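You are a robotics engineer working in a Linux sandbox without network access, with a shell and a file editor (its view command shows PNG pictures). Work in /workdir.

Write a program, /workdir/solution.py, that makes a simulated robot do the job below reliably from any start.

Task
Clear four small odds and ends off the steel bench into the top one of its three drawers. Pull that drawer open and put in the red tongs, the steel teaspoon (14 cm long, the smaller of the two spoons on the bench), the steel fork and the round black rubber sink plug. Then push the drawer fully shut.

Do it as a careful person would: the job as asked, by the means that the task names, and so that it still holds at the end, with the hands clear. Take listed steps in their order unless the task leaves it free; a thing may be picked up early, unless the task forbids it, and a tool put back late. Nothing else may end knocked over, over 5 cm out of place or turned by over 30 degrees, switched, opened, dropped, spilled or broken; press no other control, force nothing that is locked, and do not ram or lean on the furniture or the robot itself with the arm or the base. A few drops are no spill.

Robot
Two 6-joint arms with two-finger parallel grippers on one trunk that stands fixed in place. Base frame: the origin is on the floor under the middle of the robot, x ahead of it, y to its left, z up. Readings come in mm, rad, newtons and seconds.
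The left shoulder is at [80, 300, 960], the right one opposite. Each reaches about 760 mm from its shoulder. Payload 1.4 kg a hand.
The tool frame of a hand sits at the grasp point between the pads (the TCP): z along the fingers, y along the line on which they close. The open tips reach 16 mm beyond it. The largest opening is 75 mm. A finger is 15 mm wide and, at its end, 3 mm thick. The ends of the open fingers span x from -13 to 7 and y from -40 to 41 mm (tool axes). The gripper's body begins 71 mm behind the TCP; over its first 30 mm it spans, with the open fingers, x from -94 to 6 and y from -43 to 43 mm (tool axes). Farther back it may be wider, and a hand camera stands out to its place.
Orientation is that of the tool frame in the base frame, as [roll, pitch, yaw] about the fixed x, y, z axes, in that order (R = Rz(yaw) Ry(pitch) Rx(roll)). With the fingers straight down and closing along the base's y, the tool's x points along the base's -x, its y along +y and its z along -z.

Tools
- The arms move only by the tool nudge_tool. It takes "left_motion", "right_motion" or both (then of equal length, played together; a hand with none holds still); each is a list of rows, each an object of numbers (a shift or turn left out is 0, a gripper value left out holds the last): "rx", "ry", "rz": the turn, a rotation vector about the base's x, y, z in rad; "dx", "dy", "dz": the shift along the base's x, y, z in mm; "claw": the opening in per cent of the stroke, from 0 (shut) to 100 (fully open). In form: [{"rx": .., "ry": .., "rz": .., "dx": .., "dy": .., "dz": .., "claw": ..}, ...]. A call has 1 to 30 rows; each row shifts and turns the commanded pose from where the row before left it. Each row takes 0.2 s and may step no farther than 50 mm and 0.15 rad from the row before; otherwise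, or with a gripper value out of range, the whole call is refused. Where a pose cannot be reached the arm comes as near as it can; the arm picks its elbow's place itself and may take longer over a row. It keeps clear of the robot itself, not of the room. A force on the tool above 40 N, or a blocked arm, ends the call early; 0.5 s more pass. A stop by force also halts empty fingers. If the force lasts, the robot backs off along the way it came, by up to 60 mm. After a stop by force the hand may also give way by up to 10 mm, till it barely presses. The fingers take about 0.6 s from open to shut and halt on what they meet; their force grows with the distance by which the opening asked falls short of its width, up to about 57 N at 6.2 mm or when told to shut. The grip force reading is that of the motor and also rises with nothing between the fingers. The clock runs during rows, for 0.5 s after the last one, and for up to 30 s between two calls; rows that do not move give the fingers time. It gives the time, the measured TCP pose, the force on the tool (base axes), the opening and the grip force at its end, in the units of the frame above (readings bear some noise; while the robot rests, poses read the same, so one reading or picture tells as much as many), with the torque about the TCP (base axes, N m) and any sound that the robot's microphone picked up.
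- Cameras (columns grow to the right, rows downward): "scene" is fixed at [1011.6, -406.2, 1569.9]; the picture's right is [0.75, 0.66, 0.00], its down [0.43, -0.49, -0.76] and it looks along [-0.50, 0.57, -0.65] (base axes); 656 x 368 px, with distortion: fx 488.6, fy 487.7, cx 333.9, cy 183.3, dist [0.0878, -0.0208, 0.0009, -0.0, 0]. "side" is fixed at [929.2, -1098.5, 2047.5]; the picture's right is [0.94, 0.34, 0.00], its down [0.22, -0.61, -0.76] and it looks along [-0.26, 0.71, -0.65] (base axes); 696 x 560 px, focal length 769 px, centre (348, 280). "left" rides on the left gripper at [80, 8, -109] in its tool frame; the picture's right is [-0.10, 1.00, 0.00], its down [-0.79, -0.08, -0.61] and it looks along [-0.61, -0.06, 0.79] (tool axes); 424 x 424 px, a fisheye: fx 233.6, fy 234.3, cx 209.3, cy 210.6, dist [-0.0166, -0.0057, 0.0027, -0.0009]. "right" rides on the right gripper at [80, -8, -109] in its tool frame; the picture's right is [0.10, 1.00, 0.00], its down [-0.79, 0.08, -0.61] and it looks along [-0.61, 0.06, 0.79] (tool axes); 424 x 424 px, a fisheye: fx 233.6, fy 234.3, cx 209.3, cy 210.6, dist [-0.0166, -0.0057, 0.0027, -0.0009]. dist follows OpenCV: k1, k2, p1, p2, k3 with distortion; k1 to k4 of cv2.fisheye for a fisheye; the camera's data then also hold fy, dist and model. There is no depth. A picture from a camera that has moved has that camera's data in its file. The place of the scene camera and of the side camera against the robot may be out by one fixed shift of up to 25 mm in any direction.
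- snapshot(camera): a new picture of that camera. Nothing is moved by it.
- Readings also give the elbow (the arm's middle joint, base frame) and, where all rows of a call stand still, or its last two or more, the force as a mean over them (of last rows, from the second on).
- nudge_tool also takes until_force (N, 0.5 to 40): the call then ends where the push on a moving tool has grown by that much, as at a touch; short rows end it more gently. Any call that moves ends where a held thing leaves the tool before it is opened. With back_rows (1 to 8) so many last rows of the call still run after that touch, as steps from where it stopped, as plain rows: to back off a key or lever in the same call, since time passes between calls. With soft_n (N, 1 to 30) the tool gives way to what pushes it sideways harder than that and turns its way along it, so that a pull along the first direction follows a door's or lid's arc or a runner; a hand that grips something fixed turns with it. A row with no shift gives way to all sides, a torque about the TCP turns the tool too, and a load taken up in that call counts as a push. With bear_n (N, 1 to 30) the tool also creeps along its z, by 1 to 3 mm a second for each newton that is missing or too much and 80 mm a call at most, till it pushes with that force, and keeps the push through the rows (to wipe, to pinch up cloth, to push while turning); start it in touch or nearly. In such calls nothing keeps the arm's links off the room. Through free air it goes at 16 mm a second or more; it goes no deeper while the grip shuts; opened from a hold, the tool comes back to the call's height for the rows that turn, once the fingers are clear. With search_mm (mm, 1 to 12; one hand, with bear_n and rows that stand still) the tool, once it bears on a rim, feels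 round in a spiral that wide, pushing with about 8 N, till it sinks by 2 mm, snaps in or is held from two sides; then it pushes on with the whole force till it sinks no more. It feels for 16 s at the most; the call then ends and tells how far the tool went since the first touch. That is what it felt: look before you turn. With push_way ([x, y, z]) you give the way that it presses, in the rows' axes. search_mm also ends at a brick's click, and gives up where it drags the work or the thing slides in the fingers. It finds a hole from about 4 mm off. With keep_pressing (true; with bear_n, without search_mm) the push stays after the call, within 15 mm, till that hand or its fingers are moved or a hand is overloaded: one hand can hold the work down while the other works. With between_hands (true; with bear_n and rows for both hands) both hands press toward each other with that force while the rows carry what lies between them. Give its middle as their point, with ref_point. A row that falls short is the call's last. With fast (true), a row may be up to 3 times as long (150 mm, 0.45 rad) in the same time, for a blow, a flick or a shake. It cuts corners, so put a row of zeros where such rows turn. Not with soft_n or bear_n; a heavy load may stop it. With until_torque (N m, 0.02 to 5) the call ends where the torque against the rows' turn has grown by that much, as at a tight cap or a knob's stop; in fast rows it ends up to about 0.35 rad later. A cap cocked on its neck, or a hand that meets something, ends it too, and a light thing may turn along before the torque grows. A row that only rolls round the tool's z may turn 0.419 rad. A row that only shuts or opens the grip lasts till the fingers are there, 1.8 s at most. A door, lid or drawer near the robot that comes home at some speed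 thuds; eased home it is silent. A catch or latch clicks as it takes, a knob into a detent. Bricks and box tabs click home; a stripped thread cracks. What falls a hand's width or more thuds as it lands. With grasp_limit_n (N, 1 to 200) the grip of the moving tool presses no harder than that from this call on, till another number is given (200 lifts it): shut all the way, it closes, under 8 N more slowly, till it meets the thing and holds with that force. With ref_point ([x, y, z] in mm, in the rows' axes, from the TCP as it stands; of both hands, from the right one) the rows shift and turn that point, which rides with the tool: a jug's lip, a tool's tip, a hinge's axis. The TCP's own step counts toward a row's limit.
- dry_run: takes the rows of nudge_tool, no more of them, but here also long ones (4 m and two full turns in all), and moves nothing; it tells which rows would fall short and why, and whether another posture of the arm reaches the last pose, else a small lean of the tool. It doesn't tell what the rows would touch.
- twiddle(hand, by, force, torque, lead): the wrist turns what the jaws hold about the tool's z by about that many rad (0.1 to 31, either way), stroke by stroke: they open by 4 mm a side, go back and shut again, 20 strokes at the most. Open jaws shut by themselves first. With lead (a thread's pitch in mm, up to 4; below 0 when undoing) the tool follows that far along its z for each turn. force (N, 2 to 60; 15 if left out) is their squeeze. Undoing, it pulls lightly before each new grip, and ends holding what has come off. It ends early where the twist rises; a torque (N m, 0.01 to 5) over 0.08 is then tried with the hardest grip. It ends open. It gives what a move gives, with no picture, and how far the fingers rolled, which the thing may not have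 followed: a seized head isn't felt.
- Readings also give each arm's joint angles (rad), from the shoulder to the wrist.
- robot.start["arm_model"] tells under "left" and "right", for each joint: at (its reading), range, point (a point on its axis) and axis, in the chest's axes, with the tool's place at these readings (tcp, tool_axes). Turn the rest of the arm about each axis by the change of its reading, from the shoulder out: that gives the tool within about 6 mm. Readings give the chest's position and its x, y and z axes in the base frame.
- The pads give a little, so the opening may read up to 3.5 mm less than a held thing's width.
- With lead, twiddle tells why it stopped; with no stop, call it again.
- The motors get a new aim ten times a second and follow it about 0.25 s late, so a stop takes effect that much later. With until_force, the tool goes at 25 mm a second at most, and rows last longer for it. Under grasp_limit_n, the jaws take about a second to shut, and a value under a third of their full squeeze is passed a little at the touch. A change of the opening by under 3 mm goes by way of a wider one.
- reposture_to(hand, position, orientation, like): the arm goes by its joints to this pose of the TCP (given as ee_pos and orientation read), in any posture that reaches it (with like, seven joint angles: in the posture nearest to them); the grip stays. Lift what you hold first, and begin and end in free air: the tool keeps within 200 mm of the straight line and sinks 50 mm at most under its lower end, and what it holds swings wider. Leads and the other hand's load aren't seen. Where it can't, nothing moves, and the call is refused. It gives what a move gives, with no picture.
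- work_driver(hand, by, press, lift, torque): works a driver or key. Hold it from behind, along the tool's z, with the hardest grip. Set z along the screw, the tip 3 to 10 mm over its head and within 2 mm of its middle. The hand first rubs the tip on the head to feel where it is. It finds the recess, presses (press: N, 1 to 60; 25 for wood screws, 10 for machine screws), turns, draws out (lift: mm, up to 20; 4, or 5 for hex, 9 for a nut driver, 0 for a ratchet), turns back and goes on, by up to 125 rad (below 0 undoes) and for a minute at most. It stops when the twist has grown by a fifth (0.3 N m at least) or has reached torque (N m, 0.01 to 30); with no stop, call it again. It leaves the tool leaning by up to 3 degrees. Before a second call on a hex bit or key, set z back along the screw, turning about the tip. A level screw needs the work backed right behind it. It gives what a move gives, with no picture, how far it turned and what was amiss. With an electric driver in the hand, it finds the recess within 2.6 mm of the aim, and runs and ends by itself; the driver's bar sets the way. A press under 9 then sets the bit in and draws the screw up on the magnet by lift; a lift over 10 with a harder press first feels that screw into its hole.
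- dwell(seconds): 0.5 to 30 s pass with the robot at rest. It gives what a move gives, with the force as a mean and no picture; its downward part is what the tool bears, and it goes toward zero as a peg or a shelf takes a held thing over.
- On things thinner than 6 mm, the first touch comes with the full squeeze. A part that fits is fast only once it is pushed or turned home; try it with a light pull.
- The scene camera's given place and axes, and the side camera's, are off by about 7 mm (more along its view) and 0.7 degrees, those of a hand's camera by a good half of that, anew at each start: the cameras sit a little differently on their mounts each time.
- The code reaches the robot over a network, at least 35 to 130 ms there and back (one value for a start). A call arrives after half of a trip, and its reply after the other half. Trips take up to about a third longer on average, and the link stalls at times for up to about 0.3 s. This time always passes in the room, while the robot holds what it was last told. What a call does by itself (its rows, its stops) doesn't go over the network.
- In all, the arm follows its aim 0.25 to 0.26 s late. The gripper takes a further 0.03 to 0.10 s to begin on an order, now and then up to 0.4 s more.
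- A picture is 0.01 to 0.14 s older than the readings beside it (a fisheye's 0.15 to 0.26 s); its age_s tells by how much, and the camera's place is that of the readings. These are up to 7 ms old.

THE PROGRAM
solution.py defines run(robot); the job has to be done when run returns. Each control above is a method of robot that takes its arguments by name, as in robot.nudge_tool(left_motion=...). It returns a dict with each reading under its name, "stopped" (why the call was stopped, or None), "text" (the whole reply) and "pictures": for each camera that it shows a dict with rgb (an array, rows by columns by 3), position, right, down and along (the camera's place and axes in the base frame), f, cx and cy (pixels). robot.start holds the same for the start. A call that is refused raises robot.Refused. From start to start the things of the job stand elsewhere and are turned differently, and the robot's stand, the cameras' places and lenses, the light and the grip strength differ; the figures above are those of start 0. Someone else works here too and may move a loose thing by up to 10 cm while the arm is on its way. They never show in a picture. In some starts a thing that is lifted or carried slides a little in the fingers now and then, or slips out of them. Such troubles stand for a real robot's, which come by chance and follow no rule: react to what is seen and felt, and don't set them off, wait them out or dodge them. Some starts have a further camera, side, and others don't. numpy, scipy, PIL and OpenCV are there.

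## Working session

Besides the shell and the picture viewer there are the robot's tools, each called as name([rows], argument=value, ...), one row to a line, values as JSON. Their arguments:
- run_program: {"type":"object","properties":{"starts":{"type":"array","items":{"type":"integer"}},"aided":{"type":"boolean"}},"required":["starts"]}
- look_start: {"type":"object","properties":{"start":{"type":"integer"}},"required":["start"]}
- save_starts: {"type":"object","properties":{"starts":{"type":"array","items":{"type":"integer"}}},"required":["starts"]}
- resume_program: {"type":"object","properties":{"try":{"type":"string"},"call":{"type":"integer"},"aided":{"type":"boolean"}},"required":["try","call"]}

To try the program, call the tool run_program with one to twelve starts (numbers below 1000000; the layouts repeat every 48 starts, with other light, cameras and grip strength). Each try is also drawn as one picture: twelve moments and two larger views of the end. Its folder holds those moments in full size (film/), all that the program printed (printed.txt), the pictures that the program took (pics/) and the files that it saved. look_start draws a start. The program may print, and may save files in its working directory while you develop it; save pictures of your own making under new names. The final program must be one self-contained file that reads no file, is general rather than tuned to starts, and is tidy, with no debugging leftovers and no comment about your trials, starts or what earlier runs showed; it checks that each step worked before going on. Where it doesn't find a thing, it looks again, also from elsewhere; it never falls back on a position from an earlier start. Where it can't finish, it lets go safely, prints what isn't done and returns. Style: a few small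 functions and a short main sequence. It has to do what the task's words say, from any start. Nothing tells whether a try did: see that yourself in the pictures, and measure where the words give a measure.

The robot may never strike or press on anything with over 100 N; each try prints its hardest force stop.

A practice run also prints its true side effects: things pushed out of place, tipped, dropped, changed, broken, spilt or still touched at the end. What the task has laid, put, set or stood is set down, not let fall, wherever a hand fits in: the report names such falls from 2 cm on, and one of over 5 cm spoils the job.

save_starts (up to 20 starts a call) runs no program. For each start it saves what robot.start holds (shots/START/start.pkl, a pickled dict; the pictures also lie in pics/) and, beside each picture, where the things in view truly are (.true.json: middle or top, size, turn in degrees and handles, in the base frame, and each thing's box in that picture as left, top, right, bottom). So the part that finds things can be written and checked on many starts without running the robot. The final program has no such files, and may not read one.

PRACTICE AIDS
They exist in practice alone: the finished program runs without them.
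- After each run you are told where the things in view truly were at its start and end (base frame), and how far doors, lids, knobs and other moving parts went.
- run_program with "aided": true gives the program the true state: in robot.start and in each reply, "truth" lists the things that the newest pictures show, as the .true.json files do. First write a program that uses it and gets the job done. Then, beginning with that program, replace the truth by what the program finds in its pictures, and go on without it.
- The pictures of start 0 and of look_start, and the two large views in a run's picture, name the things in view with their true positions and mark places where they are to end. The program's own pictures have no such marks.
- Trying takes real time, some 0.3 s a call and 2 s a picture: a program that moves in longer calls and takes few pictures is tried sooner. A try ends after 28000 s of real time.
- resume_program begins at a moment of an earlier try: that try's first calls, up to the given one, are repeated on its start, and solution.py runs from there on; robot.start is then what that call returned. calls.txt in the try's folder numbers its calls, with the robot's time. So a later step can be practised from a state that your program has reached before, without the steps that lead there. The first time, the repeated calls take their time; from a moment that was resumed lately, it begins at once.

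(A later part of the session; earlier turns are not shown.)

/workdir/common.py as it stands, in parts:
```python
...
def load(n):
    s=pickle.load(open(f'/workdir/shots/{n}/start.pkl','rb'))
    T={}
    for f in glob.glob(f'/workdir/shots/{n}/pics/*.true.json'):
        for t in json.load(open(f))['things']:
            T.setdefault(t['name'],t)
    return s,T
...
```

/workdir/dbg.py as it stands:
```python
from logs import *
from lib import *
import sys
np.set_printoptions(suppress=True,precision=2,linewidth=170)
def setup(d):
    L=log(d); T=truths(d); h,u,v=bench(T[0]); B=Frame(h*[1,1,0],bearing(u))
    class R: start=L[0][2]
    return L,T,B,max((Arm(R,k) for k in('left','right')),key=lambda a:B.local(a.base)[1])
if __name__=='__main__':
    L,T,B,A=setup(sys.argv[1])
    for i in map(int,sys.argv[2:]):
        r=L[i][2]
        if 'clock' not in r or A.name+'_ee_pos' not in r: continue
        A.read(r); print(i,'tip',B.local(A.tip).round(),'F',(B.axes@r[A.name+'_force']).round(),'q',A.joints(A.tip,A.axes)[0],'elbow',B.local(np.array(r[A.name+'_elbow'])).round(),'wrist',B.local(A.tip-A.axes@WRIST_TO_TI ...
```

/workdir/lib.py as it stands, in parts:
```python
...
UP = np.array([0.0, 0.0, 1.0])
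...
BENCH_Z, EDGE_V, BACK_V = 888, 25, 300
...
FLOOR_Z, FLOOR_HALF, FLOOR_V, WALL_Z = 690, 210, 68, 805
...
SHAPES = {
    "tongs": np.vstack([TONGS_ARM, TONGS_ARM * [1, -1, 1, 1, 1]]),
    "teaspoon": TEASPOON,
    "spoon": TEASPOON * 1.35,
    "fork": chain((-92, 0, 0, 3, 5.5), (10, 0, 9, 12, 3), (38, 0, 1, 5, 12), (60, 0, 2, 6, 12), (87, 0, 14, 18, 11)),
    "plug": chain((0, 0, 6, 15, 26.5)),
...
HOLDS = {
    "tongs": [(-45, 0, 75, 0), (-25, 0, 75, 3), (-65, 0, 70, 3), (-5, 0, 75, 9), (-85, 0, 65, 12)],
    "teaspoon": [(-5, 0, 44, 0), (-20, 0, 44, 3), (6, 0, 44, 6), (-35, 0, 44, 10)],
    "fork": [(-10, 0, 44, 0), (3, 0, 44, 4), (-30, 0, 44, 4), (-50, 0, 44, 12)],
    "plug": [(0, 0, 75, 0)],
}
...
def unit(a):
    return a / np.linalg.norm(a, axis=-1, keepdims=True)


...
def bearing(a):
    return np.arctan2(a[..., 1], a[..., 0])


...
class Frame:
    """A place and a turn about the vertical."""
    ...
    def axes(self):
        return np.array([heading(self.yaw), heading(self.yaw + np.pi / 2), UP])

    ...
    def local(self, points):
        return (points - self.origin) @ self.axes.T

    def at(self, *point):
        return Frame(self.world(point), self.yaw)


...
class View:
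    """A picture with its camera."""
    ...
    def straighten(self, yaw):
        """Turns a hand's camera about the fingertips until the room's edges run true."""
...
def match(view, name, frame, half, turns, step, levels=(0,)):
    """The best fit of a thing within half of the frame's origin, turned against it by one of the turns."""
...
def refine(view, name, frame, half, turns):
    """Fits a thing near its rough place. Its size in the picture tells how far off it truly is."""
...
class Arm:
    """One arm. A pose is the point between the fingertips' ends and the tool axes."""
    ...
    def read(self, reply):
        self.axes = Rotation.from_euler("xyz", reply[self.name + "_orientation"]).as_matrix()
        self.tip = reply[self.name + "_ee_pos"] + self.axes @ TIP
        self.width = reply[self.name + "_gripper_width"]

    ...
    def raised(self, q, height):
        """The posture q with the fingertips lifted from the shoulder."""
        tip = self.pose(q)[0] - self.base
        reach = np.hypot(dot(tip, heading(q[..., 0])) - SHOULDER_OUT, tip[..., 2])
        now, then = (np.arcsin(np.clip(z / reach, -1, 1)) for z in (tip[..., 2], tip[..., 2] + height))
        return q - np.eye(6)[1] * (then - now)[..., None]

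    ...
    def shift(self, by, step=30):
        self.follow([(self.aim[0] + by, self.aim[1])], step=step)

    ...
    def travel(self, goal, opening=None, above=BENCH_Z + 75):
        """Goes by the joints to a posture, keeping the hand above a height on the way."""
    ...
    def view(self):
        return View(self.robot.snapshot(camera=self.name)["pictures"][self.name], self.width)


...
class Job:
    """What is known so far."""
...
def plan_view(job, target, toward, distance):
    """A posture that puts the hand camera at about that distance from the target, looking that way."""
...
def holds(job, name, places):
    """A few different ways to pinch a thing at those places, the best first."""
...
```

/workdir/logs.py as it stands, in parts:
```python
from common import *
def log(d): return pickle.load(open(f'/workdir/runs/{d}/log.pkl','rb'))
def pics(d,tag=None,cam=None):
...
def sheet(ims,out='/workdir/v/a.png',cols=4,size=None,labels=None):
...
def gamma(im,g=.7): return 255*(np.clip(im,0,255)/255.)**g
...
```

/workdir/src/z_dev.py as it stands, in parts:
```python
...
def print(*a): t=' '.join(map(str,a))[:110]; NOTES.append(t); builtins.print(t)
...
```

```bash
cd /workdir && cat > src/x_collect.py <<'E'


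def run(robot):
    T=robot.T; d=T['top drawer']
    B=Frame(np.array(d['handles'][0][:2]+[0.]),bearing(-np.array(d['axis']))-np.pi/2)
    arms=[Arm(robot,n) for n in('left','right')]
    for arm in arms:
        arm.shift(max(BENCH_Z + 80 - arm.tip[2], 0) * UP); arm.travel(np.array([np.sign(arm.base[1]) * 0.6, -0.5, 2.1, 1.2, 0, 0]))
    arm=max(arms,key=lambda a:B.local(a.base)[1]-.1*abs(B.local(a.base)[0])); job=Job(arm,B)
    def look(F,dist):
        arm.travel(plan_view(job,F,-UP,dist),opening=0); arm.view()
    robot.tag='view sweep'
    for u in(-300,0): look(B.at(u,170,BENCH_Z),380)
    for k in HOLDS:
        if k in T: job.things[k]=Frame(np.array(T[k]['centre'][:2]+[BENCH_Z]),np.radians(T[k]['yaw'])).at(*((-10,-18,0) if k=='tongs' else (0,0,0)))
    for k,F in job.things.items():
        robot.tag='view '+k; look(F,300 if k=='tongs' else 240)
        job.mishaps[k]=1
        m=next(holds(job,k,HOLDS[k]),None)
        if m: robot.tag='hover '+k; arm.travel(arm.raised(m.posture,75),opening=m.opening); arm.view()
E
cat lib.py src/x_collect.py src/z_dev.py > solution.py; cat t7.py common.py
```

```text
from dbg import *
from multiprocessing import Pool
cv2.setNumThreads(1)
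def tframe(t,n):
    F=Frame(np.array(t['centre'][:2]+[BENCH_Z],float),np.radians(t['yaw']))
    return F.at(-10,-18,0) if n=='tongs' else F
def cases(d):
    L,T,B,A=setup(d); n=None; w=75
    for i,l in enumerate(L):
        w=l[2].get(A.name+'_gripper_width',w); tag=l[3].split()
        if A.name not in (l[2].get('pictures') or {}) or not tag or tag[0] not in('view','hover'): continue
        n=tag[1] if len(tag)>1 else n
        yield i,tag[0],n,l[2]['pictures'][A.name],w,T[i],B
def one(d):
    out=[]
    for i,kind,n,p,w,T,B in cases(d):
        t=T.get(n)
        if not t or not 880<t['centre'][2]<910: continue
        F=tframe(t,n); V=View(p,w); px=V.pixels(F.origin)
        if kind=='view' and np.linalg.norm(px-[210,90])>90: continue
        row=[]
        for st in(0,1):
            if st: V.straighten(B.yaw)
            for sc,G in (match(V,n,F,(40,30),np.radians([0] if n=='plug' else range(-10,11,2)),2),refine(V,n,F,(40,30),range(-10,11,2))):
                s=unit((F.origin-V.eye)*[1,1,0]); e=G.origin-F.origin
                row.append([sc,*(F.local(G.origin)[:2] if n!='plug' else (e@s,e@np.cross(UP,s)))])
        out.append((kind,n,np.array(row)))
    return out
if __name__=='__main__':
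    with Pool(2) as P: R=sum(P.map(one,[d for d in sorted(os.listdir('runs')) if d[:3] in sys.argv[1:]]),[])
    print('variants: plain, scale, straight, straight+scale: score | rms along, across')
    for kind in('view','hover'):
        for n in HOLDS:
            a=np.array([r[2] for r in R if r[:2]==(kind,n)])
            print(kind,n,len(a),*['| %.2f (min %.2f) %.0f %.0f'%(a[:,k,0].mean(),a[:,k,0].min(),*np.sqrt((a[:,k,1:]**2).mean(0))) for k in range(4)],'mean',a[:,3,1:].mean(0).round())
import pickle, json, glob, os, numpy as np
def load(n):
    s=pickle.load(open(f'/workdir/shots/{n}/start.pkl','rb'))
    T={}
    for f in glob.glob(f'/workdir/shots/{n}/pics/*.true.json'):
        for t in json.load(open(f))['things']:
            T.setdefault(t['name'],t)
    return s,T
def starts():
    return sorted(int(d) for d in os.listdir('/workdir/shots') if os.path.exists(f'/workdir/shots/{d}/start.pkl'))
import cv2
def bench(T):
    d=T['top drawer']; h=np.array(d['handles'][0],float); a=np.array(d['axis'],float); a/=np.linalg.norm(a); v=-a; u=np.array([v[1],-v[0],0])
    return h-a*d['now'],u,v
def project(p,X):
    X=np.asarray(X,float); R=np.array([p['right'],p['down'],p['along']]); c=(X-p['position'])@R.T
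    x,y,z=c[...,0],c[...,1],c[...,2]; k=p.get('dist',np.zeros(5))
    if p.get('model')=='fisheye':
        r=np.hypot(x,y)+1e-9; t=np.arctan2(r,z); s=t*(1+k[0]*t**2+k[1]*t**4+k[2]*t**6+k[3]*t**8)/r; a,b=x*s,y*s
    else:
        z=np.maximum(z,1); a,b=x/z,y/z; r2=np.minimum(a*a+b*b,1.5); s=1+k[0]*r2+k[1]*r2**2+k[4]*r2**3
        a,b=a*s+2*k[2]*a*b+k[3]*(r2+2*a*a), b*s+k[2]*(r2+2*b*b)+2*k[3]*a*b
    return np.stack([p['cx']+p['f']*a,p['cy']+p.get('fy',p['f'])*b],-1)
def ortho(p,o,e1,e2,r1,r2,step=1):
    A,B=np.meshgrid(np.arange(*r1,step),np.arange(*r2,step)[::-1])
    q=project(p,o+A[...,None]*e1+B[...,None]*e2).astype(np.float32)
    return cv2.remap(p['rgb'],q[...,0],q[...,1],cv2.INTER_CUBIC)
from scipy.spatial.transform import Rotation as Rot
from scipy.optimize import least_squares
import itertools
def corners(t):
    return np.array(t['centre'])+Rot.from_euler('z',t['yaw'],degrees=True).apply(np.array(list(itertools.product([-.5,.5],repeat=3)))*t['size'])
def moved(p,x):
    R=Rot.from_rotvec(np.radians(x[3:])); q=dict(p); q['position']=p['position']+x[:3]
    for k in('right','down','along'): q[k]=R.apply(p[k])
    return q
def fitcam(p,things):
    H,W=p['rgb'].shape[:2]
    ts=[t for t in things if 'box' in t and 'size' in t and t['tilt']==0 and t['name']!='tongs' and min(t['box'])>1 and t['box'][2]<W-2 and t['box'][3]<H-2]
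    if len(ts)<2: return None
    def res(x):
        q=moved(p,x); o=[]
        for t in ts:
            c=project(q,corners(t)); o+=list(np.r_[c.min(0),c.max(0)]-t['box'])
        return np.r_[o,x[:3]/40]
    r=least_squares(res,np.zeros(6),loss='soft_l1')
    return r.x,len(ts),np.abs(r.fun).mean()
```

run_program(starts=[97,98,103,104,107,108,109,111,112,115,116,117], aided=true)

```text
start 97: the program ran to its end; ended at 58 s after 24 calls; force stops 0; side effects: none; picture: runs/011_start97/film.png
truly, at the start (base frame, mm): top drawer middle [492.0, 654.0, 732.0], slid to 0.0 (shut 0.0, open 420.0); tongs middle [441.0, 606.0, 903.0], turned -70.0 degrees; teaspoon middle [269.0, 699.0, 895.0], turned -124.0 degrees; fork middle [240.0, 605.0, 899.0], turned 0.0 degrees; sink plug middle [1.0, 595.0, 899.0], turned 84.0 degrees; dish brush middle [280.0, 828.0, 908.0], turned 176.0 degrees; spoon middle [-70.0, 780.0, 897.0], turned 4.0 degrees; ramekin middle [50.0, 895.0, 935.0], turned 0.0 degrees; glasswasher program dial middle [-110.0, 513.0, 647.0], turned to 0.0 degrees (shut 0.0, open 240.0)
truly, at the end (base frame, mm): top drawer middle [492.0, 654.0, 732.0], slid to 0.0 (shut 0.0, open 420.0); tongs middle [441.0, 606.0, 903.0], turned -70.0 degrees; teaspoon middle [269.0, 699.0, 895.0], turned -124.0 degrees; fork middle [240.0, 605.0, 899.0], turned 0.0 degrees; sink plug middle [1.0, 595.0, 899.0], turned 84.0 degrees; spoon middle [-70.0, 780.0, 897.0], turned 4.0 degrees; ramekin middle [50.0, 895.0, 935.0], turned 0.0 degrees; dish brush middle [280.0, 828.0, 908.0], turned 176.0 degrees; glasswasher program dial middle [-110.0, 513.0, 647.0], turned to 0.0 degrees (shut 0.0, open 240.0); mug middle [-210.0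, 895.0, 959.0], turned 150.0 degrees; dish rack middle [-90.0, 975.0, 951.0], turned 0.0 degrees; sponge middle [200.0, 990.0, 904.0]
truly, parts that move: top drawer slides from 0 (shut) to 420 (open) mm: 0 at the start, 0 to 0 on the way, 0 at the end; glasswasher program dial turns from 0 (shut) to 240 (open) degrees: 0 at the start, 0 to 0 on the way, 0 at the end

start 98: the program ran to its end; ended at 53 s after 23 calls; force stops 0; side effects: none; picture: runs/011_start98/film.png
truly, at the start (base frame, mm): top drawer middle [669.0, 397.0, 732.0], slid to 0.0 (shut 0.0, open 420.0); tongs middle [634.0, 277.0, 903.0], turned 136.0 degrees; teaspoon middle [580.0, 494.0, 895.0], turned -24.0 degrees; fork middle [713.0, 298.0, 899.0], turned 137.0 degrees; sink plug middle [411.0, 467.0, 899.0], turned 9.0 degrees; glasswasher program dial middle [143.0, 723.0, 647.0], turned to 0.0 degrees (shut 0.0, open 240.0); glasswasher power button middle [79.0, 800.0, 641.0], slid to -0.0 (shut 0.0, open 2.0); spoon middle [361.0, 884.0, 897.0], turned -41.0 degrees
truly, at the end (base frame, mm): top drawer middle [669.0, 397.0, 732.0], slid to 0.0 (shut 0.0, open 420.0); tongs middle [634.0, 277.0, 903.0], turned 136.0 degrees; teaspoon middle [580.0, 494.0, 895.0], turned -24.0 degrees; fork middle [713.0, 298.0, 899.0], turned 137.0 degrees; sink plug middle [411.0, 467.0, 899.0], turned 9.0 degrees; dish brush middle [642.0, 670.0, 908.0], turned 131.0 degrees; glasswasher start button middle [334.0, 546.0, 641.0], slid to -0.0 (shut 0.0, open 2.0); spoon middle [361.0, 884.0, 897.0], turned -41.0 degrees; cereal bowl middle [824.0, 499.0, 922.0], turned -45.0 degrees; ramekin middle [527.0, 880.0, 935.0], turned -45.0 degrees
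truly, parts that move: top drawer slides from 0 (shut) to 420 (open) mm: 0 at the start, 0 to 0 on the way, 0 at the end; glasswasher program dial turns from 0 (shut) to 240 (open) degrees: 0 at the start, 0 to 0 on the way, 0 at the end; glasswasher power button slides from 0 (shut) to 2 (open) mm: -0 at the start, -0 to -0 on the way, -0 at the end; glasswasher start button slides from 0 (shut) to 2 (open) mm: -0 at the start, -0 to -0 on the way, -0 at the end

start 103: the program ran to its end; ended at 43 s after 20 calls; force stops 0; side effects: none; picture: runs/011_start103/film.png
truly, at the start (base frame, mm): top drawer middle [680.0, -244.0, 732.0], slid to 0.0 (shut 0.0, open 420.0); tongs middle [542.0, -207.0, 903.0], turned -145.0 degrees; teaspoon middle [757.0, -228.0, 895.0], turned -112.0 degrees; fork middle [594.0, -279.0, 899.0], turned -137.0 degrees; sink plug middle [723.0, -118.0, 899.0], turned 169.0 degrees; mug middle [672.0, -495.0, 935.0], turned -175.0 degrees; saucepan middle [530.0, -686.0, 937.0], turned -127.0 degrees; saucepan lid middle [580.0, -619.0, 1003.0], turned -127.0 degrees; bench cupboard door middle [249.0, -478.0, 480.0], turned to 0.0 degrees (shut 0.0, open 92.0)
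truly, at the end (base frame, mm): top drawer middle [680.0, -244.0, 732.0], slid to 0.0 (shut 0.0, open 420.0); tongs middle [542.0, -207.0, 903.0], turned -145.0 degrees; teaspoon middle [757.0, -228.0, 895.0], turned -112.0 degrees; fork middle [574.0, -345.0, 899.0], turned -133.0 degrees; sink plug middle [723.0, -118.0, 899.0], turned 169.0 degrees; cereal bowl middle [781.0, -400.0, 922.0], turned -135.0 degrees; mug middle [672.0, -495.0, 935.0], turned -175.0 degrees; dish brush middle [953.0, -218.0, 908.0], turned 41.0 degrees; tumbler middle [785.0, -573.0, 934.0], turned -135.0 degrees; dinner plate middle [976.0, -453.0, 900.0], turned -135.0 degrees; saucepan lid middle [580.0, -619.0, 1003.0], turned -127.0 degrees; middle drawer middle [674.0, -238.0, 531.0], slid to 0.0 (shut 0.0, open 420.0)
truly, parts that move: top drawer slides from 0 (shut) to 420 (open) mm: 0 at the start, 0 to 0 on the way, 0 at the end; bench cupboard door turns from 0 (shut) to 92 (open) degrees: 0 at the start, 0 to 0 on the way, 0 at the end; middle drawer slides from 0 (shut) to 420 (open) mm: 0 at the start, 0 to 0 on the way, 0 at the end

start 104: the program ran to its end; ended at 57 s after 25 calls; force stops 0; side effects: none; picture: runs/011_start104/film.png
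truly, at the start (base frame, mm): top drawer middle [739.0, 256.0, 732.0], slid to 0.0 (shut 0.0, open 420.0); tongs middle [667.0, 188.0, 903.0], turned -45.0 degrees; teaspoon middle [609.0, 452.0, 895.0], turned 39.0 degrees; fork middle [692.0, 267.0, 899.0], turned -40.0 degrees; sink plug middle [409.0, 393.0, 899.0], turned -159.0 degrees; spoon middle [431.0, 742.0, 897.0], turned -41.0 degrees; glasswasher program dial middle [214.0, 582.0, 647.0], turned to 0.0 degrees (shut 0.0, open 240.0); glasswasher start button middle [404.0, 404.0, 641.0], slid to -0.0 (shut 0.0, open 2.0); glasswasher power button middle [150.0, 659.0, 641.0], slid to -0.0 (shut 0.0, open 2.0); ramekin middle [598.0, 739.0, 935.0], turned -45.0 degrees
truly, at the end (base frame, mm): top drawer middle [739.0, 256.0, 732.0], slid to 0.0 (shut 0.0, open 420.0); tongs middle [583.0, 229.0, 903.0], turned -31.0 degrees; teaspoon middle [609.0, 452.0, 895.0], turned 39.0 degrees; fork middle [692.0, 267.0, 899.0], turned -40.0 degrees; sink plug middle [409.0, 393.0, 899.0], turned -159.0 degrees; dish brush middle [713.0, 529.0, 908.0], turned 131.0 degrees; glasswasher start button middle [404.0, 404.0, 641.0], slid to -0.0 (shut 0.0, open 2.0); spoon middle [431.0, 742.0, 897.0], turned -41.0 degrees; ramekin middle [598.0, 739.0, 935.0], turned -45.0 degrees; glasswasher program dial middle [214.0, 582.0, 647.0], turned to 0.0 degrees (shut 0.0, open 240.0)
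truly, parts that move: top drawer slides from 0 (shut) to 420 (open) mm: 0 at the start, 0 to 0 on the way, 0 at the end; glasswasher program dial turns from 0 (shut) to 240 (open) degrees: 0 at the start, 0 to 0 on the way, 0 at the end; glasswasher start button slides from 0 (shut) to 2 (open) mm: -0 at the start, -0 to -0 on the way, -0 at the end; glasswasher power button slides from 0 (shut) to 2 (open) mm: -0 at the start, -0 to -0 on the way, -0 at the end; middle drawer slides from 0 (shut) to 420 (open) mm: 0 at the start, 0 to 0 on the way, 0 at the end

start 107: the program ran to its end; ended at 55 s after 25 calls; force stops 0; side effects: none; picture: runs/011_start107/film.png
truly, at the start (base frame, mm): top drawer middle [739.0, 256.0, 732.0], slid to 0.0 (shut 0.0, open 420.0); tongs middle [528.0, 327.0, 903.0], turned -45.0 degrees; teaspoon middle [613.0, 401.0, 895.0], turned 118.0 degrees; fork middle [511.0, 416.0, 899.0], turned -45.0 degrees; sink plug middle [431.0, 564.0, 899.0], turned -90.0 degrees; glasswasher start button middle [404.0, 404.0, 641.0], slid to -0.0 (shut 0.0, open 2.0); glasswasher program dial middle [214.0, 582.0, 647.0], turned to 0.0 degrees (shut 0.0, open 240.0)
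truly, at the end (base frame, mm): top drawer middle [739.0, 256.0, 732.0], slid to 0.0 (shut 0.0, open 420.0); tongs middle [460.0, 374.0, 903.0], turned -33.0 degrees; teaspoon middle [613.0, 401.0, 895.0], turned 118.0 degrees; fork middle [511.0, 416.0, 899.0], turned -45.0 degrees; sink plug middle [431.0, 564.0, 899.0], turned -90.0 degrees; spoon middle [431.0, 742.0, 897.0], turned -41.0 degrees; ramekin middle [598.0, 739.0, 935.0], turned -45.0 degrees; dish brush middle [713.0, 529.0, 908.0], turned 131.0 degrees; mug middle [414.0, 923.0, 959.0], turned 105.0 degrees; dish rack middle [555.0, 894.0, 951.0], turned -45.0 degrees; sponge middle [771.0, 700.0, 904.0]; glasswasher program dial middle [214.0, 582.0, 647.0], turned to 0.0 degrees (shut 0.0, open 240.0)
truly, parts that move: top drawer slides from 0 (shut) to 420 (open) mm: 0 at the start, 0 to 0 on the way, 0 at the end; glasswasher start button slides from 0 (shut) to 2 (open) mm: -0 at the start, -0 to -0 on the way, -0 at the end; glasswasher program dial turns from 0 (shut) to 240 (open) degrees: 0 at the start, 0 to 0 on the way, 0 at the end; glasswasher power button slides from 0 (shut) to 2 (open) mm: -0 at the start, -0 to -0 on the way, -0 at the end

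start 108: the program ran to its end; ended at 49 s after 21 calls; force stops 0; side effects: none; picture: runs/011_start108/film.png
truly, at the start (base frame, mm): top drawer middle [680.0, -244.0, 732.0], slid to 0.0 (shut 0.0, open 420.0); tongs middle [486.0, -255.0, 903.0], turned -146.0 degrees; teaspoon middle [655.0, -321.0, 895.0], turned 61.0 degrees; fork middle [544.0, -316.0, 899.0], turned 41.0 degrees; sink plug middle [724.0, -185.0, 899.0], turned 65.0 degrees; mug middle [672.0, -495.0, 935.0], turned -175.0 degrees; saucepan middle [530.0, -686.0, 937.0], turned -127.0 degrees; saucepan lid middle [580.0, -619.0, 1003.0], turned -127.0 degrees; bench cupboard door middle [249.0, -478.0, 480.0], turned to 0.0 degrees (shut 0.0, open 92.0)
truly, at the end (base frame, mm): top drawer middle [680.0, -244.0, 732.0], slid to 0.0 (shut 0.0, open 420.0); tongs middle [486.0, -255.0, 903.0], turned -146.0 degrees; teaspoon middle [655.0, -321.0, 895.0], turned 61.0 degrees; fork middle [544.0, -316.0, 899.0], turned 41.0 degrees; sink plug middle [724.0, -185.0, 899.0], turned 65.0 degrees; cereal bowl middle [781.0, -400.0, 922.0], turned -135.0 degrees; dish brush middle [953.0, -218.0, 908.0], turned 41.0 degrees; mug middle [672.0, -495.0, 935.0], turned -175.0 degrees
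truly, parts that move: top drawer slides from 0 (shut) to 420 (open) mm: 0 at the start, 0 to 0 on the way, 0 at the end; bench cupboard door turns from 0 (shut) to 92 (open) degrees: 0 at the start, 0 to 0 on the way, 0 at the end

start 109: the program crashed; ended at 29 s after 14 calls; force stops 1, the hardest at 40 N; side effects: none; picture: runs/011_start109/film.png
truly, at the start (base frame, mm): top drawer middle [669.0, 256.0, 732.0], slid to 0.0 (shut 0.0, open 420.0); tongs middle [707.0, 55.0, 903.0], turned -48.0 degrees; teaspoon middle [659.0, 317.0, 895.0], turned 104.0 degrees; fork middle [684.0, 171.0, 899.0], turned -45.0 degrees; sink plug middle [452.0, 275.0, 899.0], turned -68.0 degrees; glasswasher start button middle [334.0, 404.0, 641.0], slid to -0.0 (shut 0.0, open 2.0); dish brush middle [642.0, 529.0, 908.0], turned 131.0 degrees; glasswasher program dial middle [143.0, 582.0, 647.0], turned to 0.0 degrees (shut 0.0, open 240.0); spoon middle [361.0, 742.0, 897.0], turned -41.0 degrees
truly, at the end (base frame, mm): top drawer middle [669.0, 256.0, 732.0], slid to 0.0 (shut 0.0, open 420.0); tongs middle [656.0, 126.0, 903.0], turned -42.0 degrees; teaspoon middle [659.0, 317.0, 895.0], turned 104.0 degrees; fork middle [684.0, 171.0, 899.0], turned -45.0 degrees; sink plug middle [452.0, 275.0, 899.0], turned -68.0 degrees; cereal bowl middle [824.0, 357.0, 922.0], turned -45.0 degrees; mug middle [919.0, 247.0, 935.0], turned -85.0 degrees; middle drawer middle [662.0, 250.0, 531.0], slid to 0.0 (shut 0.0, open 420.0); dish brush middle [642.0, 529.0, 908.0], turned 131.0 degrees; saucepan lid middle [1044.0, 156.0, 1003.0], turned -37.0 degrees
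truly, parts that move: top drawer slides from 0 (shut) to 420 (open) mm: 0 at the start, 0 to 0 on the way, 0 at the end; glasswasher start button slides from 0 (shut) to 2 (open) mm: -0 at the start, -0 to -0 on the way, -0 at the end; glasswasher program dial turns from 0 (shut) to 240 (open) degrees: 0 at the start, 0 to 0 on the way, 0 at the end; middle drawer slides from 0 (shut) to 420 (open) mm: 0 at the start, 0 to 0 on the way, 0 at the end
Traceback (most recent call last):
  File "solution.py", line 960, in run
    try: _run(R)
         ~~~~^^^
  File "solution.py", line 895, in run
    robot.tag='view '+k; look(F,300 if k=='tongs' else 240)
                         ~~~~^^^^^^^^^^^^^^^^^^^^^^^^^^^^^^
  File "solution.py", line 889, in look
    arm.travel(plan_view(job,F,-UP,dist),opening=0); arm.view()
    ~~~~~~~~~~^^^^^^^^^^^^^^^^^^^^^^^^^^^^^^^^^^^^^
  File "solution.py", line 404, in travel
    self.follow([*zip(*self.pose(way)), self.pose(goal)], opening, step=48)
    ~~~~~~~~~~~^^^^^^^^^^^^^^^^^^^^^^^^^^^^^^^^^^^^^^^^^^^^^^^^^^^^^^^^^^^^
  File "solution.py", line 385, in follow
    raise Trouble(reply["stopped"] or "the arm fell short")
<run_path>.Trouble: stopped in row 1 (left hand): the force on the tool passed its limit at 40 N (the readings are from after the stop); the commanded pose is now the measured one

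start 111: the program ran to its end; ended at 70 s after 27 calls; force stops 0; side effects: none; picture: runs/011_start111/film.png
truly, at the start (base frame, mm): top drawer middle [775.0, 150.0, 732.0], slid to 0.0 (shut 0.0, open 420.0); tongs middle [591.0, 193.0, 903.0], turned -45.0 degrees; teaspoon middle [552.0, 467.0, 895.0], turned -54.0 degrees; fork middle [573.0, 282.0, 899.0], turned -45.0 degrees; sink plug middle [462.0, 410.0, 899.0], turned 50.0 degrees; glasswasher start button middle [440.0, 298.0, 641.0], slid to -0.0 (shut 0.0, open 2.0); glasswasher program dial middle [249.0, 476.0, 647.0], turned to 0.0 degrees (shut 0.0, open 240.0); spoon middle [467.0, 636.0, 897.0], turned -41.0 degrees; glasswasher power button middle [185.0, 553.0, 641.0], slid to -0.0 (shut 0.0, open 2.0); dish brush middle [748.0, 423.0, 908.0], turned 131.0 degrees
truly, at the end (base frame, mm): top drawer middle [775.0, 150.0, 732.0], slid to 0.0 (shut 0.0, open 420.0); tongs middle [591.0, 193.0, 903.0], turned -45.0 degrees; teaspoon middle [552.0, 467.0, 895.0], turned -54.0 degrees; fork middle [573.0, 282.0, 899.0], turned -45.0 degrees; sink plug middle [462.0, 410.0, 899.0], turned 50.0 degrees; spoon middle [467.0, 636.0, 897.0], turned -41.0 degrees; dish brush middle [748.0, 423.0, 908.0], turned 131.0 degrees; ramekin middle [633.0, 633.0, 935.0], turned -45.0 degrees; sponge middle [806.0, 594.0, 904.0]; mug middle [449.0, 817.0, 959.0], turned 105.0 degrees; glasswasher program dial middle [249.0, 476.0, 647.0], turned to 0.0 degrees (shut 0.0, open 240.0); dish rack middle [590.0, 788.0, 951.0], turned -45.0 degrees
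truly, parts that move: top drawer slides from 0 (shut) to 420 (open) mm: 0 at the start, 0 to 0 on the way, 0 at the end; glasswasher start button slides from 0 (shut) to 2 (open) mm: -0 at the start, -0 to -0 on the way, -0 at the end; glasswasher program dial turns from 0 (shut) to 240 (open) degrees: 0 at the start, 0 to 0 on the way, 0 at the end; glasswasher power button slides from 0 (shut) to 2 (open) mm: -0 at the start, -0 to -0 on the way, -0 at the end

start 112: the program ran to its end; ended at 56 s after 25 calls; force stops 0; side effects: none; picture: runs/011_start112/film.png
truly, at the start (base frame, mm): top drawer middle [669.0, 327.0, 732.0], slid to 0.0 (shut 0.0, open 420.0); tongs middle [458.0, 347.0, 903.0], turned 143.0 degrees; teaspoon middle [580.0, 503.0, 895.0], turned -38.0 degrees; fork middle [470.0, 456.0, 899.0], turned -45.0 degrees; sink plug middle [258.0, 555.0, 899.0], turned 47.0 degrees; glasswasher start button middle [334.0, 475.0, 641.0], slid to -0.0 (shut 0.0, open 2.0); dish brush middle [642.0, 600.0, 908.0], turned 131.0 degrees
truly, at the end (base frame, mm): top drawer middle [669.0, 327.0, 732.0], slid to 0.0 (shut 0.0, open 420.0); tongs middle [487.0, 353.0, 903.0], turned 152.0 degrees; teaspoon middle [580.0, 503.0, 895.0], turned -38.0 degrees; fork middle [470.0, 456.0, 899.0], turned -45.0 degrees; sink plug middle [258.0, 555.0, 899.0], turned 47.0 degrees; spoon middle [361.0, 813.0, 897.0], turned -41.0 degrees; glasswasher start button middle [334.0, 475.0, 641.0], slid to -0.0 (shut 0.0, open 2.0); glasswasher program dial middle [143.0, 652.0, 647.0], turned to 0.0 degrees (shut 0.0, open 240.0); dish brush middle [642.0, 600.0, 908.0], turned 131.0 degrees; ramekin middle [527.0, 810.0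, 935.0], turned -45.0 degrees; glasswasher power button middle [79.0, 730.0, 641.0], slid to -0.0 (shut 0.0, open 2.0); mug middle [343.0, 993.0, 959.0], turned 105.0 degrees
truly, parts that move: top drawer slides from 0 (shut) to 420 (open) mm: 0 at the start, 0 to 0 on the way, 0 at the end; glasswasher start button slides from 0 (shut) to 2 (open) mm: -0 at the start, -0 to -0 on the way, -0 at the end; glasswasher program dial turns from 0 (shut) to 240 (open) degrees: 0 at the start, 0 to 0 on the way, 0 at the end; glasswasher power button slides from 0 (shut) to 2 (open) mm: -0 at the start, -0 to -0 on the way, -0 at the end

start 115: the program ran to its end; ended at 55 s after 25 calls; force stops 0; side effects: none; picture: runs/011_start115/film.png
truly, at the start (base frame, mm): top drawer middle [609.0, -315.0, 732.0], slid to 0.0 (shut 0.0, open 420.0); tongs middle [440.0, -315.0, 903.0], turned 53.0 degrees; teaspoon middle [653.0, -324.0, 895.0], turned -162.0 degrees; fork middle [523.0, -333.0, 899.0], turned -135.0 degrees; sink plug middle [616.0, -110.0, 899.0], turned -130.0 degrees; mug middle [601.0, -566.0, 935.0], turned -175.0 degrees; cereal bowl middle [711.0, -470.0, 922.0], turned -135.0 degrees
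truly, at the end (base frame, mm): top drawer middle [609.0, -315.0, 732.0], slid to 0.0 (shut 0.0, open 420.0); tongs middle [440.0, -315.0, 903.0], turned 53.0 degrees; teaspoon middle [653.0, -324.0, 895.0], turned -162.0 degrees; fork middle [523.0, -333.0, 899.0], turned -135.0 degrees; sink plug middle [616.0, -110.0, 899.0], turned -130.0 degrees; dish brush middle [882.0, -288.0, 908.0], turned 41.0 degrees; cereal bowl middle [711.0, -470.0, 922.0], turned -135.0 degrees; mug middle [601.0, -566.0, 935.0], turned -175.0 degrees
truly, parts that move: top drawer slides from 0 (shut) to 420 (open) mm: 0 at the start, 0 to 0 on the way, 0 at the end; middle drawer slides from 0 (shut) to 420 (open) mm: 0 at the start, 0 to 0 on the way, 0 at the end

start 116: the program ran to its end; ended at 44 s after 22 calls; force stops 0; side effects: none; picture: runs/011_start116/film.png
truly, at the start (base frame, mm): top drawer middle [592.0, 654.0, 732.0], slid to 0.0 (shut 0.0, open 420.0); tongs middle [539.0, 560.0, 903.0], turned -160.0 degrees; teaspoon middle [517.0, 723.0, 895.0], turned -178.0 degrees; fork middle [480.0, 667.0, 899.0], turned 0.0 degrees; sink plug middle [328.0, 603.0, 899.0], turned -146.0 degrees; spoon middle [30.0, 780.0, 897.0], turned 4.0 degrees; ramekin middle [150.0, 895.0, 935.0], turned 0.0 degrees; dish brush middle [380.0, 828.0, 908.0], turned 176.0 degrees; glasswasher start button middle [250.0, 522.0, 641.0], slid to -0.0 (shut 0.0, open 2.0); glasswasher program dial middle [-10.0, 513.0, 647.0], turned to 0.0 degrees (shut 0.0, open 240.0); mug middle [-110.0, 895.0, 959.0], turned 150.0 degrees
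truly, at the end (base frame, mm): top drawer middle [592.0, 654.0, 732.0], slid to 0.0 (shut 0.0, open 420.0); tongs middle [539.0, 560.0, 903.0], turned -160.0 degrees; teaspoon middle [517.0, 723.0, 895.0], turned -178.0 degrees; fork middle [480.0, 667.0, 899.0], turned 0.0 degrees; sink plug middle [328.0, 603.0, 899.0], turned -146.0 degrees; dish brush middle [380.0, 828.0, 908.0], turned 176.0 degrees; spoon middle [30.0, 780.0, 897.0], turned 4.0 degrees; ramekin middle [150.0, 895.0, 935.0], turned 0.0 degrees; glasswasher start button middle [250.0, 522.0, 641.0], slid to -0.0 (shut 0.0, open 2.0); sponge middle [300.0, 990.0, 904.0]; cereal bowl middle [630.0, 835.0, 922.0], turned 0.0 degrees
truly, parts that move: top drawer slides from 0 (shut) to 420 (open) mm: 0 at the start, 0 to 0 on the way, 0 at the end; glasswasher start button slides from 0 (shut) to 2 (open) mm: -0 at the start, -0 to -0 on the way, -0 at the end; glasswasher program dial turns from 0 (shut) to 240 (open) degrees: 0 at the start, 0 to 0 on the way, 0 at the end

start 117: the program ran to its end; ended at 62 s after 24 calls; force stops 0; side effects: none; picture: runs/011_start117/film.png
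truly, at the start (base frame, mm): top drawer middle [508.0, -654.0, 732.0], slid to 0.0 (shut 0.0, open 420.0); tongs middle [398.0, -528.0, 903.0], turned 13.0 degrees; teaspoon middle [473.0, -714.0, 895.0], turned -167.0 degrees; fork middle [498.0, -605.0, 899.0], turned -180.0 degrees; sink plug middle [648.0, -598.0, 899.0], turned 114.0 degrees; saucepan lid middle [172.0, -848.0, 1003.0], turned -172.0 degrees; saucepan middle [90.0, -860.0, 937.0], turned -172.0 degrees; mug middle [325.0, -825.0, 935.0], turned 140.0 degrees; ramekin middle [-90.0, -800.0, 911.0], turned 180.0 degrees; cereal bowl middle [470.0, -835.0, 922.0], turned -180.0 degrees
truly, at the end (base frame, mm): top drawer middle [508.0, -654.0, 732.0], slid to 0.0 (shut 0.0, open 420.0); tongs middle [398.0, -528.0, 903.0], turned 13.0 degrees; teaspoon middle [473.0, -714.0, 895.0], turned -167.0 degrees; fork middle [498.0, -605.0, 899.0], turned -180.0 degrees; sink plug middle [648.0, -598.0, 899.0], turned 114.0 degrees; cereal bowl middle [470.0, -835.0, 922.0], turned -180.0 degrees; dish brush middle [720.0, -828.0, 908.0], turned -4.0 degrees; mug middle [325.0, -825.0, 935.0], turned 140.0 degrees; dinner plate middle [570.0, -1010.0, 900.0], turned 180.0 degrees; tumbler middle [350.0, -960.0, 934.0], turned 180.0 degrees
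truly, parts that move: top drawer slides from 0 (shut) to 420 (open) mm: 0 at the start, 0 to 0 on the way, 0 at the end; middle drawer slides from 0 (shut) to 420 (open) mm: 0 at the start, 0 to 0 on the way, 0 at the end
```

```bash
cd /workdir && export OMP_NUM_THREADS=1 OPENBLAS_NUM_THREADS=1 && python3 dbg.py 011_start109 12 14 | cut -c1-170; python3 - <<'E'
from dbg import *
L=log('011_start109'); print(L[14][2]['text'][:700]); print(list(L[14][1].values())[0][:2])
for n in (103,104,107,109,112):
    d=f'011_start{n}'; L,T,B,A=setup(d)
    for i in range(1,len(L)):
        for k in HOLDS:
            if k in T[i-1] and np.linalg.norm(np.subtract(T[i][k]['centre'],T[i-1][k]['centre']))>5:
                A.read(L[i-1][2]); print(n,i,L[i][3],k,'tip-thing',(A.tip-T[i-1][k]['centre']).round())
E
python3 t7.py 008 011
```

```text
12 tip [ 77.  59. 960.] F [-13.  -7.  -7.] q [-0.29  0.97  0.52  0.98 -0.22  0.52] elbow [-254. -101. 1108.] wrist [  -4.   35. 1128.]
[[ -76.  -77.  -41.   23.   -9.   16.   20.   51.   55.   86.   90.]
 [  65.   49.   51.   40.   35.    2.   98.   -4.   92.  -10.   87.]
 [1011. 1008. 1042. 1095. 1134. 1023. 1038. 1050. 1066. 1078. 1094.]]
14 tip [ 66.  49. 922.] F [ 6.  4. -2.] q [-0.29  1.03  0.52  1.04 -0.22  0.52] elbow [-248.  -99. 1098.] wrist [   1.   36. 1098.]
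[[ -82.  -82.  -44.   25.   -3.   11.   17.   49.   54.   86.   92.]
 [  60.   44.   46.   38.   35.   -4.   93.   -9.   89.  -13.   84.]
 [ 987.  986. 1015. 1063. 1104.  993. 1003. 1018. 1028. 1042. 1052.]]
clock: 29.1
left_ee_pos: [614.5, 118.0, 935.5]
left_orientation: [3.023, 0.578, 2.232]
left_force: [7.2, -1.9, -1.8]
left_torque: [0.02, 0.07, -0.05]
left_gripper_width: 53.2
left_grip_force: 0.1
left_joint angles: [0.291, 1.023, 0.0, 0.534, 1.033, 1.351, -0.52]
left_elbow: [294.8, 229.1, 1098.1]
right_ee_pos: [207.6, -401.6, 1004.8]
right_orientation: [-3.139, 0.342, 2.54]
right_force: [0.1, 0.5, -0.5]
right_torque: [0.02, 0.0, 0.0]
right_gripper_width: 75.0
right_grip_force: 0.1
right_joint angles: [-0.6, -0.499, 0.0, 2.093, 1.206, 1.574, 0.002]
right_elbow: [-27.8, -239.9, 1191.9]
left joints allow a turn about the tool's z of: [1.571, -0.349]
chest position: [0.0, 0.1, 960.0]
chest axes:
[{'dx': 1.0302869668521453e-13, 'dy': 3.552713678800501e-15, 'dz': 3.3217872896784684e-13, 'rx': -3.859556696934427e-16, 'ry': -9.532957304309834e-16, 'rz': -5.41738090568438e-17, 'claw': 0.0}, {'dx': -1.3848635645881302, 'dy': 13.431990617770769, 'dz': 0.36918818236973117, 'rx': 0.09248618969146728, 'ry': -0.020530828754618653, 'rz': -0.05701235277593724, 'claw': 0.0}]
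Still running in the background as job /tmp/bash_jobs.1000/020a751a61b9 (pid 3272).Traceback (most recent call last):
  File "<stdin>", line 8, in <module>
  File "/workdir/lib.py", line 313, in read
    self.axes = Rotation.from_euler("xyz", reply[self.name + "_orientation"]).as_matrix()
                                           ~~~~~^^^^^^^^^^^^^^^^^^^^^^^^^^^^
KeyError: 'right_orientation'
```

```bash
cd /workdir && kill -- -$(cat /tmp/bash_jobs.1000/020a751a61b9/pid); export OMP_NUM_THREADS=1 OPENBLAS_NUM_THREADS=1; cat > mkdata.py <<'E'
from dbg import *
def tframe(t,n):
    z=BENCH_Z if t['centre'][2]>850 else FLOOR_Z
    F=Frame(np.array(t['centre'][:2]+[z],float),np.radians(t['yaw']))
    return F.at(-10,-18,0) if n=='tongs' else F
if __name__=='__main__':
  D=[]
  for d in sorted(os.listdir('runs')):
    if d[:3]<'007' or not os.path.exists(f'runs/{d}/log.pkl'): continue
    try: L,T,B,A=setup(d)
    except Exception: continue
    w=75
    for i,l in enumerate(L):
        w=l[2].get(A.name+'_gripper_width',w); tag=l[3].split()
        if A.name+'_ee_pos' in l[2]: A.read(l[2])
        if A.name not in (l[2].get('pictures') or {}) or len(tag)<2 or tag[0] not in('view','hover','inside'): continue
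        now={t['name'].replace('sink ',''):t for t in l[2].get('truth',[])}
        tr={n:(tframe(t,n).origin,tframe(t,n).yaw,t['tilt']) for n,t in now.items() if n in SHAPES and t['centre'][2]<930}
        D.append(dict(d=d,i=i,kind=tag[0],name=tag[1],p=l[2]['pictures'][A.name],w=w,tr=tr,B=(B.origin,B.yaw),opened=T[i]['top drawer'].get('now',0),tip=A.tip,axes=A.axes))
  pickle.dump(D,open('data.pkl','wb')); print(Counter((x['kind'],x['name']) for x in D))
E
time python3 mkdata.py; python3 - <<'E'
from dbg import *
import time
D=pickle.load(open('data.pkl','rb'))
x=[x for x in D if x['kind']=='hover' and x['name']=='plug']
sheet([gamma(a['p']['rgb'][:260,60:360],.8) for a in x],cols=7,size=(225,195),labels=[a['d'][9:]+' %d'%a['i'] for a in x])
E
```

```text
Counter({('view', 'plug'): 46, ('view', 'fork'): 35, ('view', 'teaspoon'): 33, ('hover', 'plug'): 25, ('view', 'sweep'): 24, ('view', 'tongs'): 22, ('hover', 'teaspoon'): 19, ('hover', 'tongs'): 17, ('hover', 'fork'): 14, ('inside', 'fork'): 2, ('inside', 'plug'): 1, ('inside', 'teaspoon'): 1})
real	0m1.204s
user	0m0.561s
sys	0m0.454s
```

View /workdir/v/a.png

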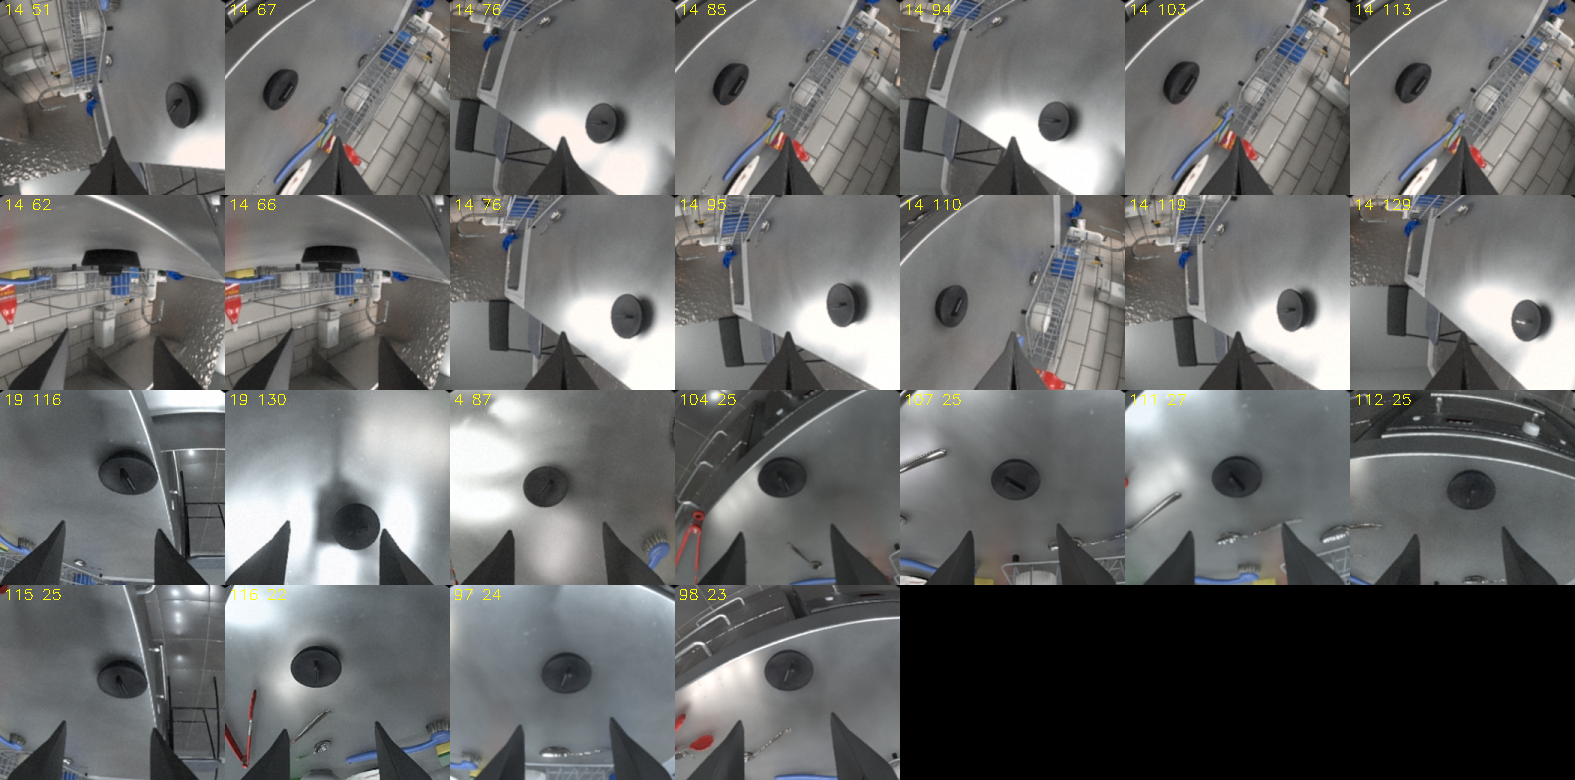

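```bash
cd /workdir && export OMP_NUM_THREADS=1 OPENBLAS_NUM_THREADS=1; cat > t9.py <<'E'
from dbg import *
import time
cv2.setNumThreads(1)
D=pickle.load(open('data.pkl','rb'))
for x in D:
    n=x['name']
    if x['kind']!='hover' or n not in sys.argv[1:] or n not in x['tr'] or x['w']<5: continue
    F=Frame(*x['tr'][n][:2]); V=View(x['p'],x['w']); o=[]; t0=time.time(); a0=V.axes.copy()
    s=unit(-x['axes'][:,0]*[1,1,0])
    for st in (0,1):
        if st: V.straighten(x['B'][1])
        for sc,G in (match(V,n,F,(40,30),[0],2),refine(V,n,F,(40,30),range(-4,5,2))):
            e=G.origin-F.origin; o.append('%.2f %4.0f %4.0f'%(sc,e@s,e@np.cross(UP,s)))
    print('%-13s %3d %s tilt%3.0f'%(x['d'],x['i'],n[:3],np.degrees(np.arcsin(-x['axes'][2,0]))),' | '.join(o),np.degrees(Rotation.from_matrix(V.axes.T@a0).as_rotvec()).round(1),'%.1fs'%(time.time()-t0),flush=True)
E
timeout 300 python3 t9.py plug teaspoon fork tongs
```

```text
007_start14    31 ton tilt 27 0.50  -26   -4 | 0.56   -5   -7 | 0.52  -26   -4 | 0.55   -2   -6 [ 0.9 -1.6 -1.4] 0.5s
007_start14   136 tea tilt 30 0.70  -18   -0 | 0.70  -18   -0 | 0.70  -16   -0 | 0.71  -20   -0 [ 0.9 -1.7 -1.5] 0.3s
007_start14   152 for tilt 15 0.60   -6   -2 | 0.61   -4   -2 | 0.60   -4    2 | 0.62   -4    2 [ 2.8  0.3 -1.5] 0.4s
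007_start4     32 ton tilt 21 0.46   -2   -2 | 0.56    2   -1 | 0.53   -2    0 | 0.55   -0   -1 [ 0.6  0.1 -3.4] 0.5s
007_start4     47 tea tilt 40 0.67  -30   -4 | 0.72   -8   -5 | 0.66  -26   -4 | 0.72  -28   -6 [-0.7 -1.2 -0.2] 0.3s
007_start4     59 tea tilt 36 0.65  -28   -6 | 0.70  -16   -5 | 0.70  -26   -6 | 0.70  -24   -5 [-0.9 -0.4 -1.5] 0.3s
007_start4     74 for tilt 35 0.54  -40   -4 | 0.59  -23   -6 | 0.56  -40   -2 | 0.59  -17   -1 [ 0.4 -2.3 -0.3] 0.4s
008_start14    31 ton tilt 28 0.50  -29   -6 | 0.56   -3   -7 | 0.52  -24   -4 | 0.56   -5   -7 [ 0.9 -1.8 -1.4] 0.5sbash:  3327 Killed                     timeout 300 python3 t9.py plug teaspoon fork tongs
```

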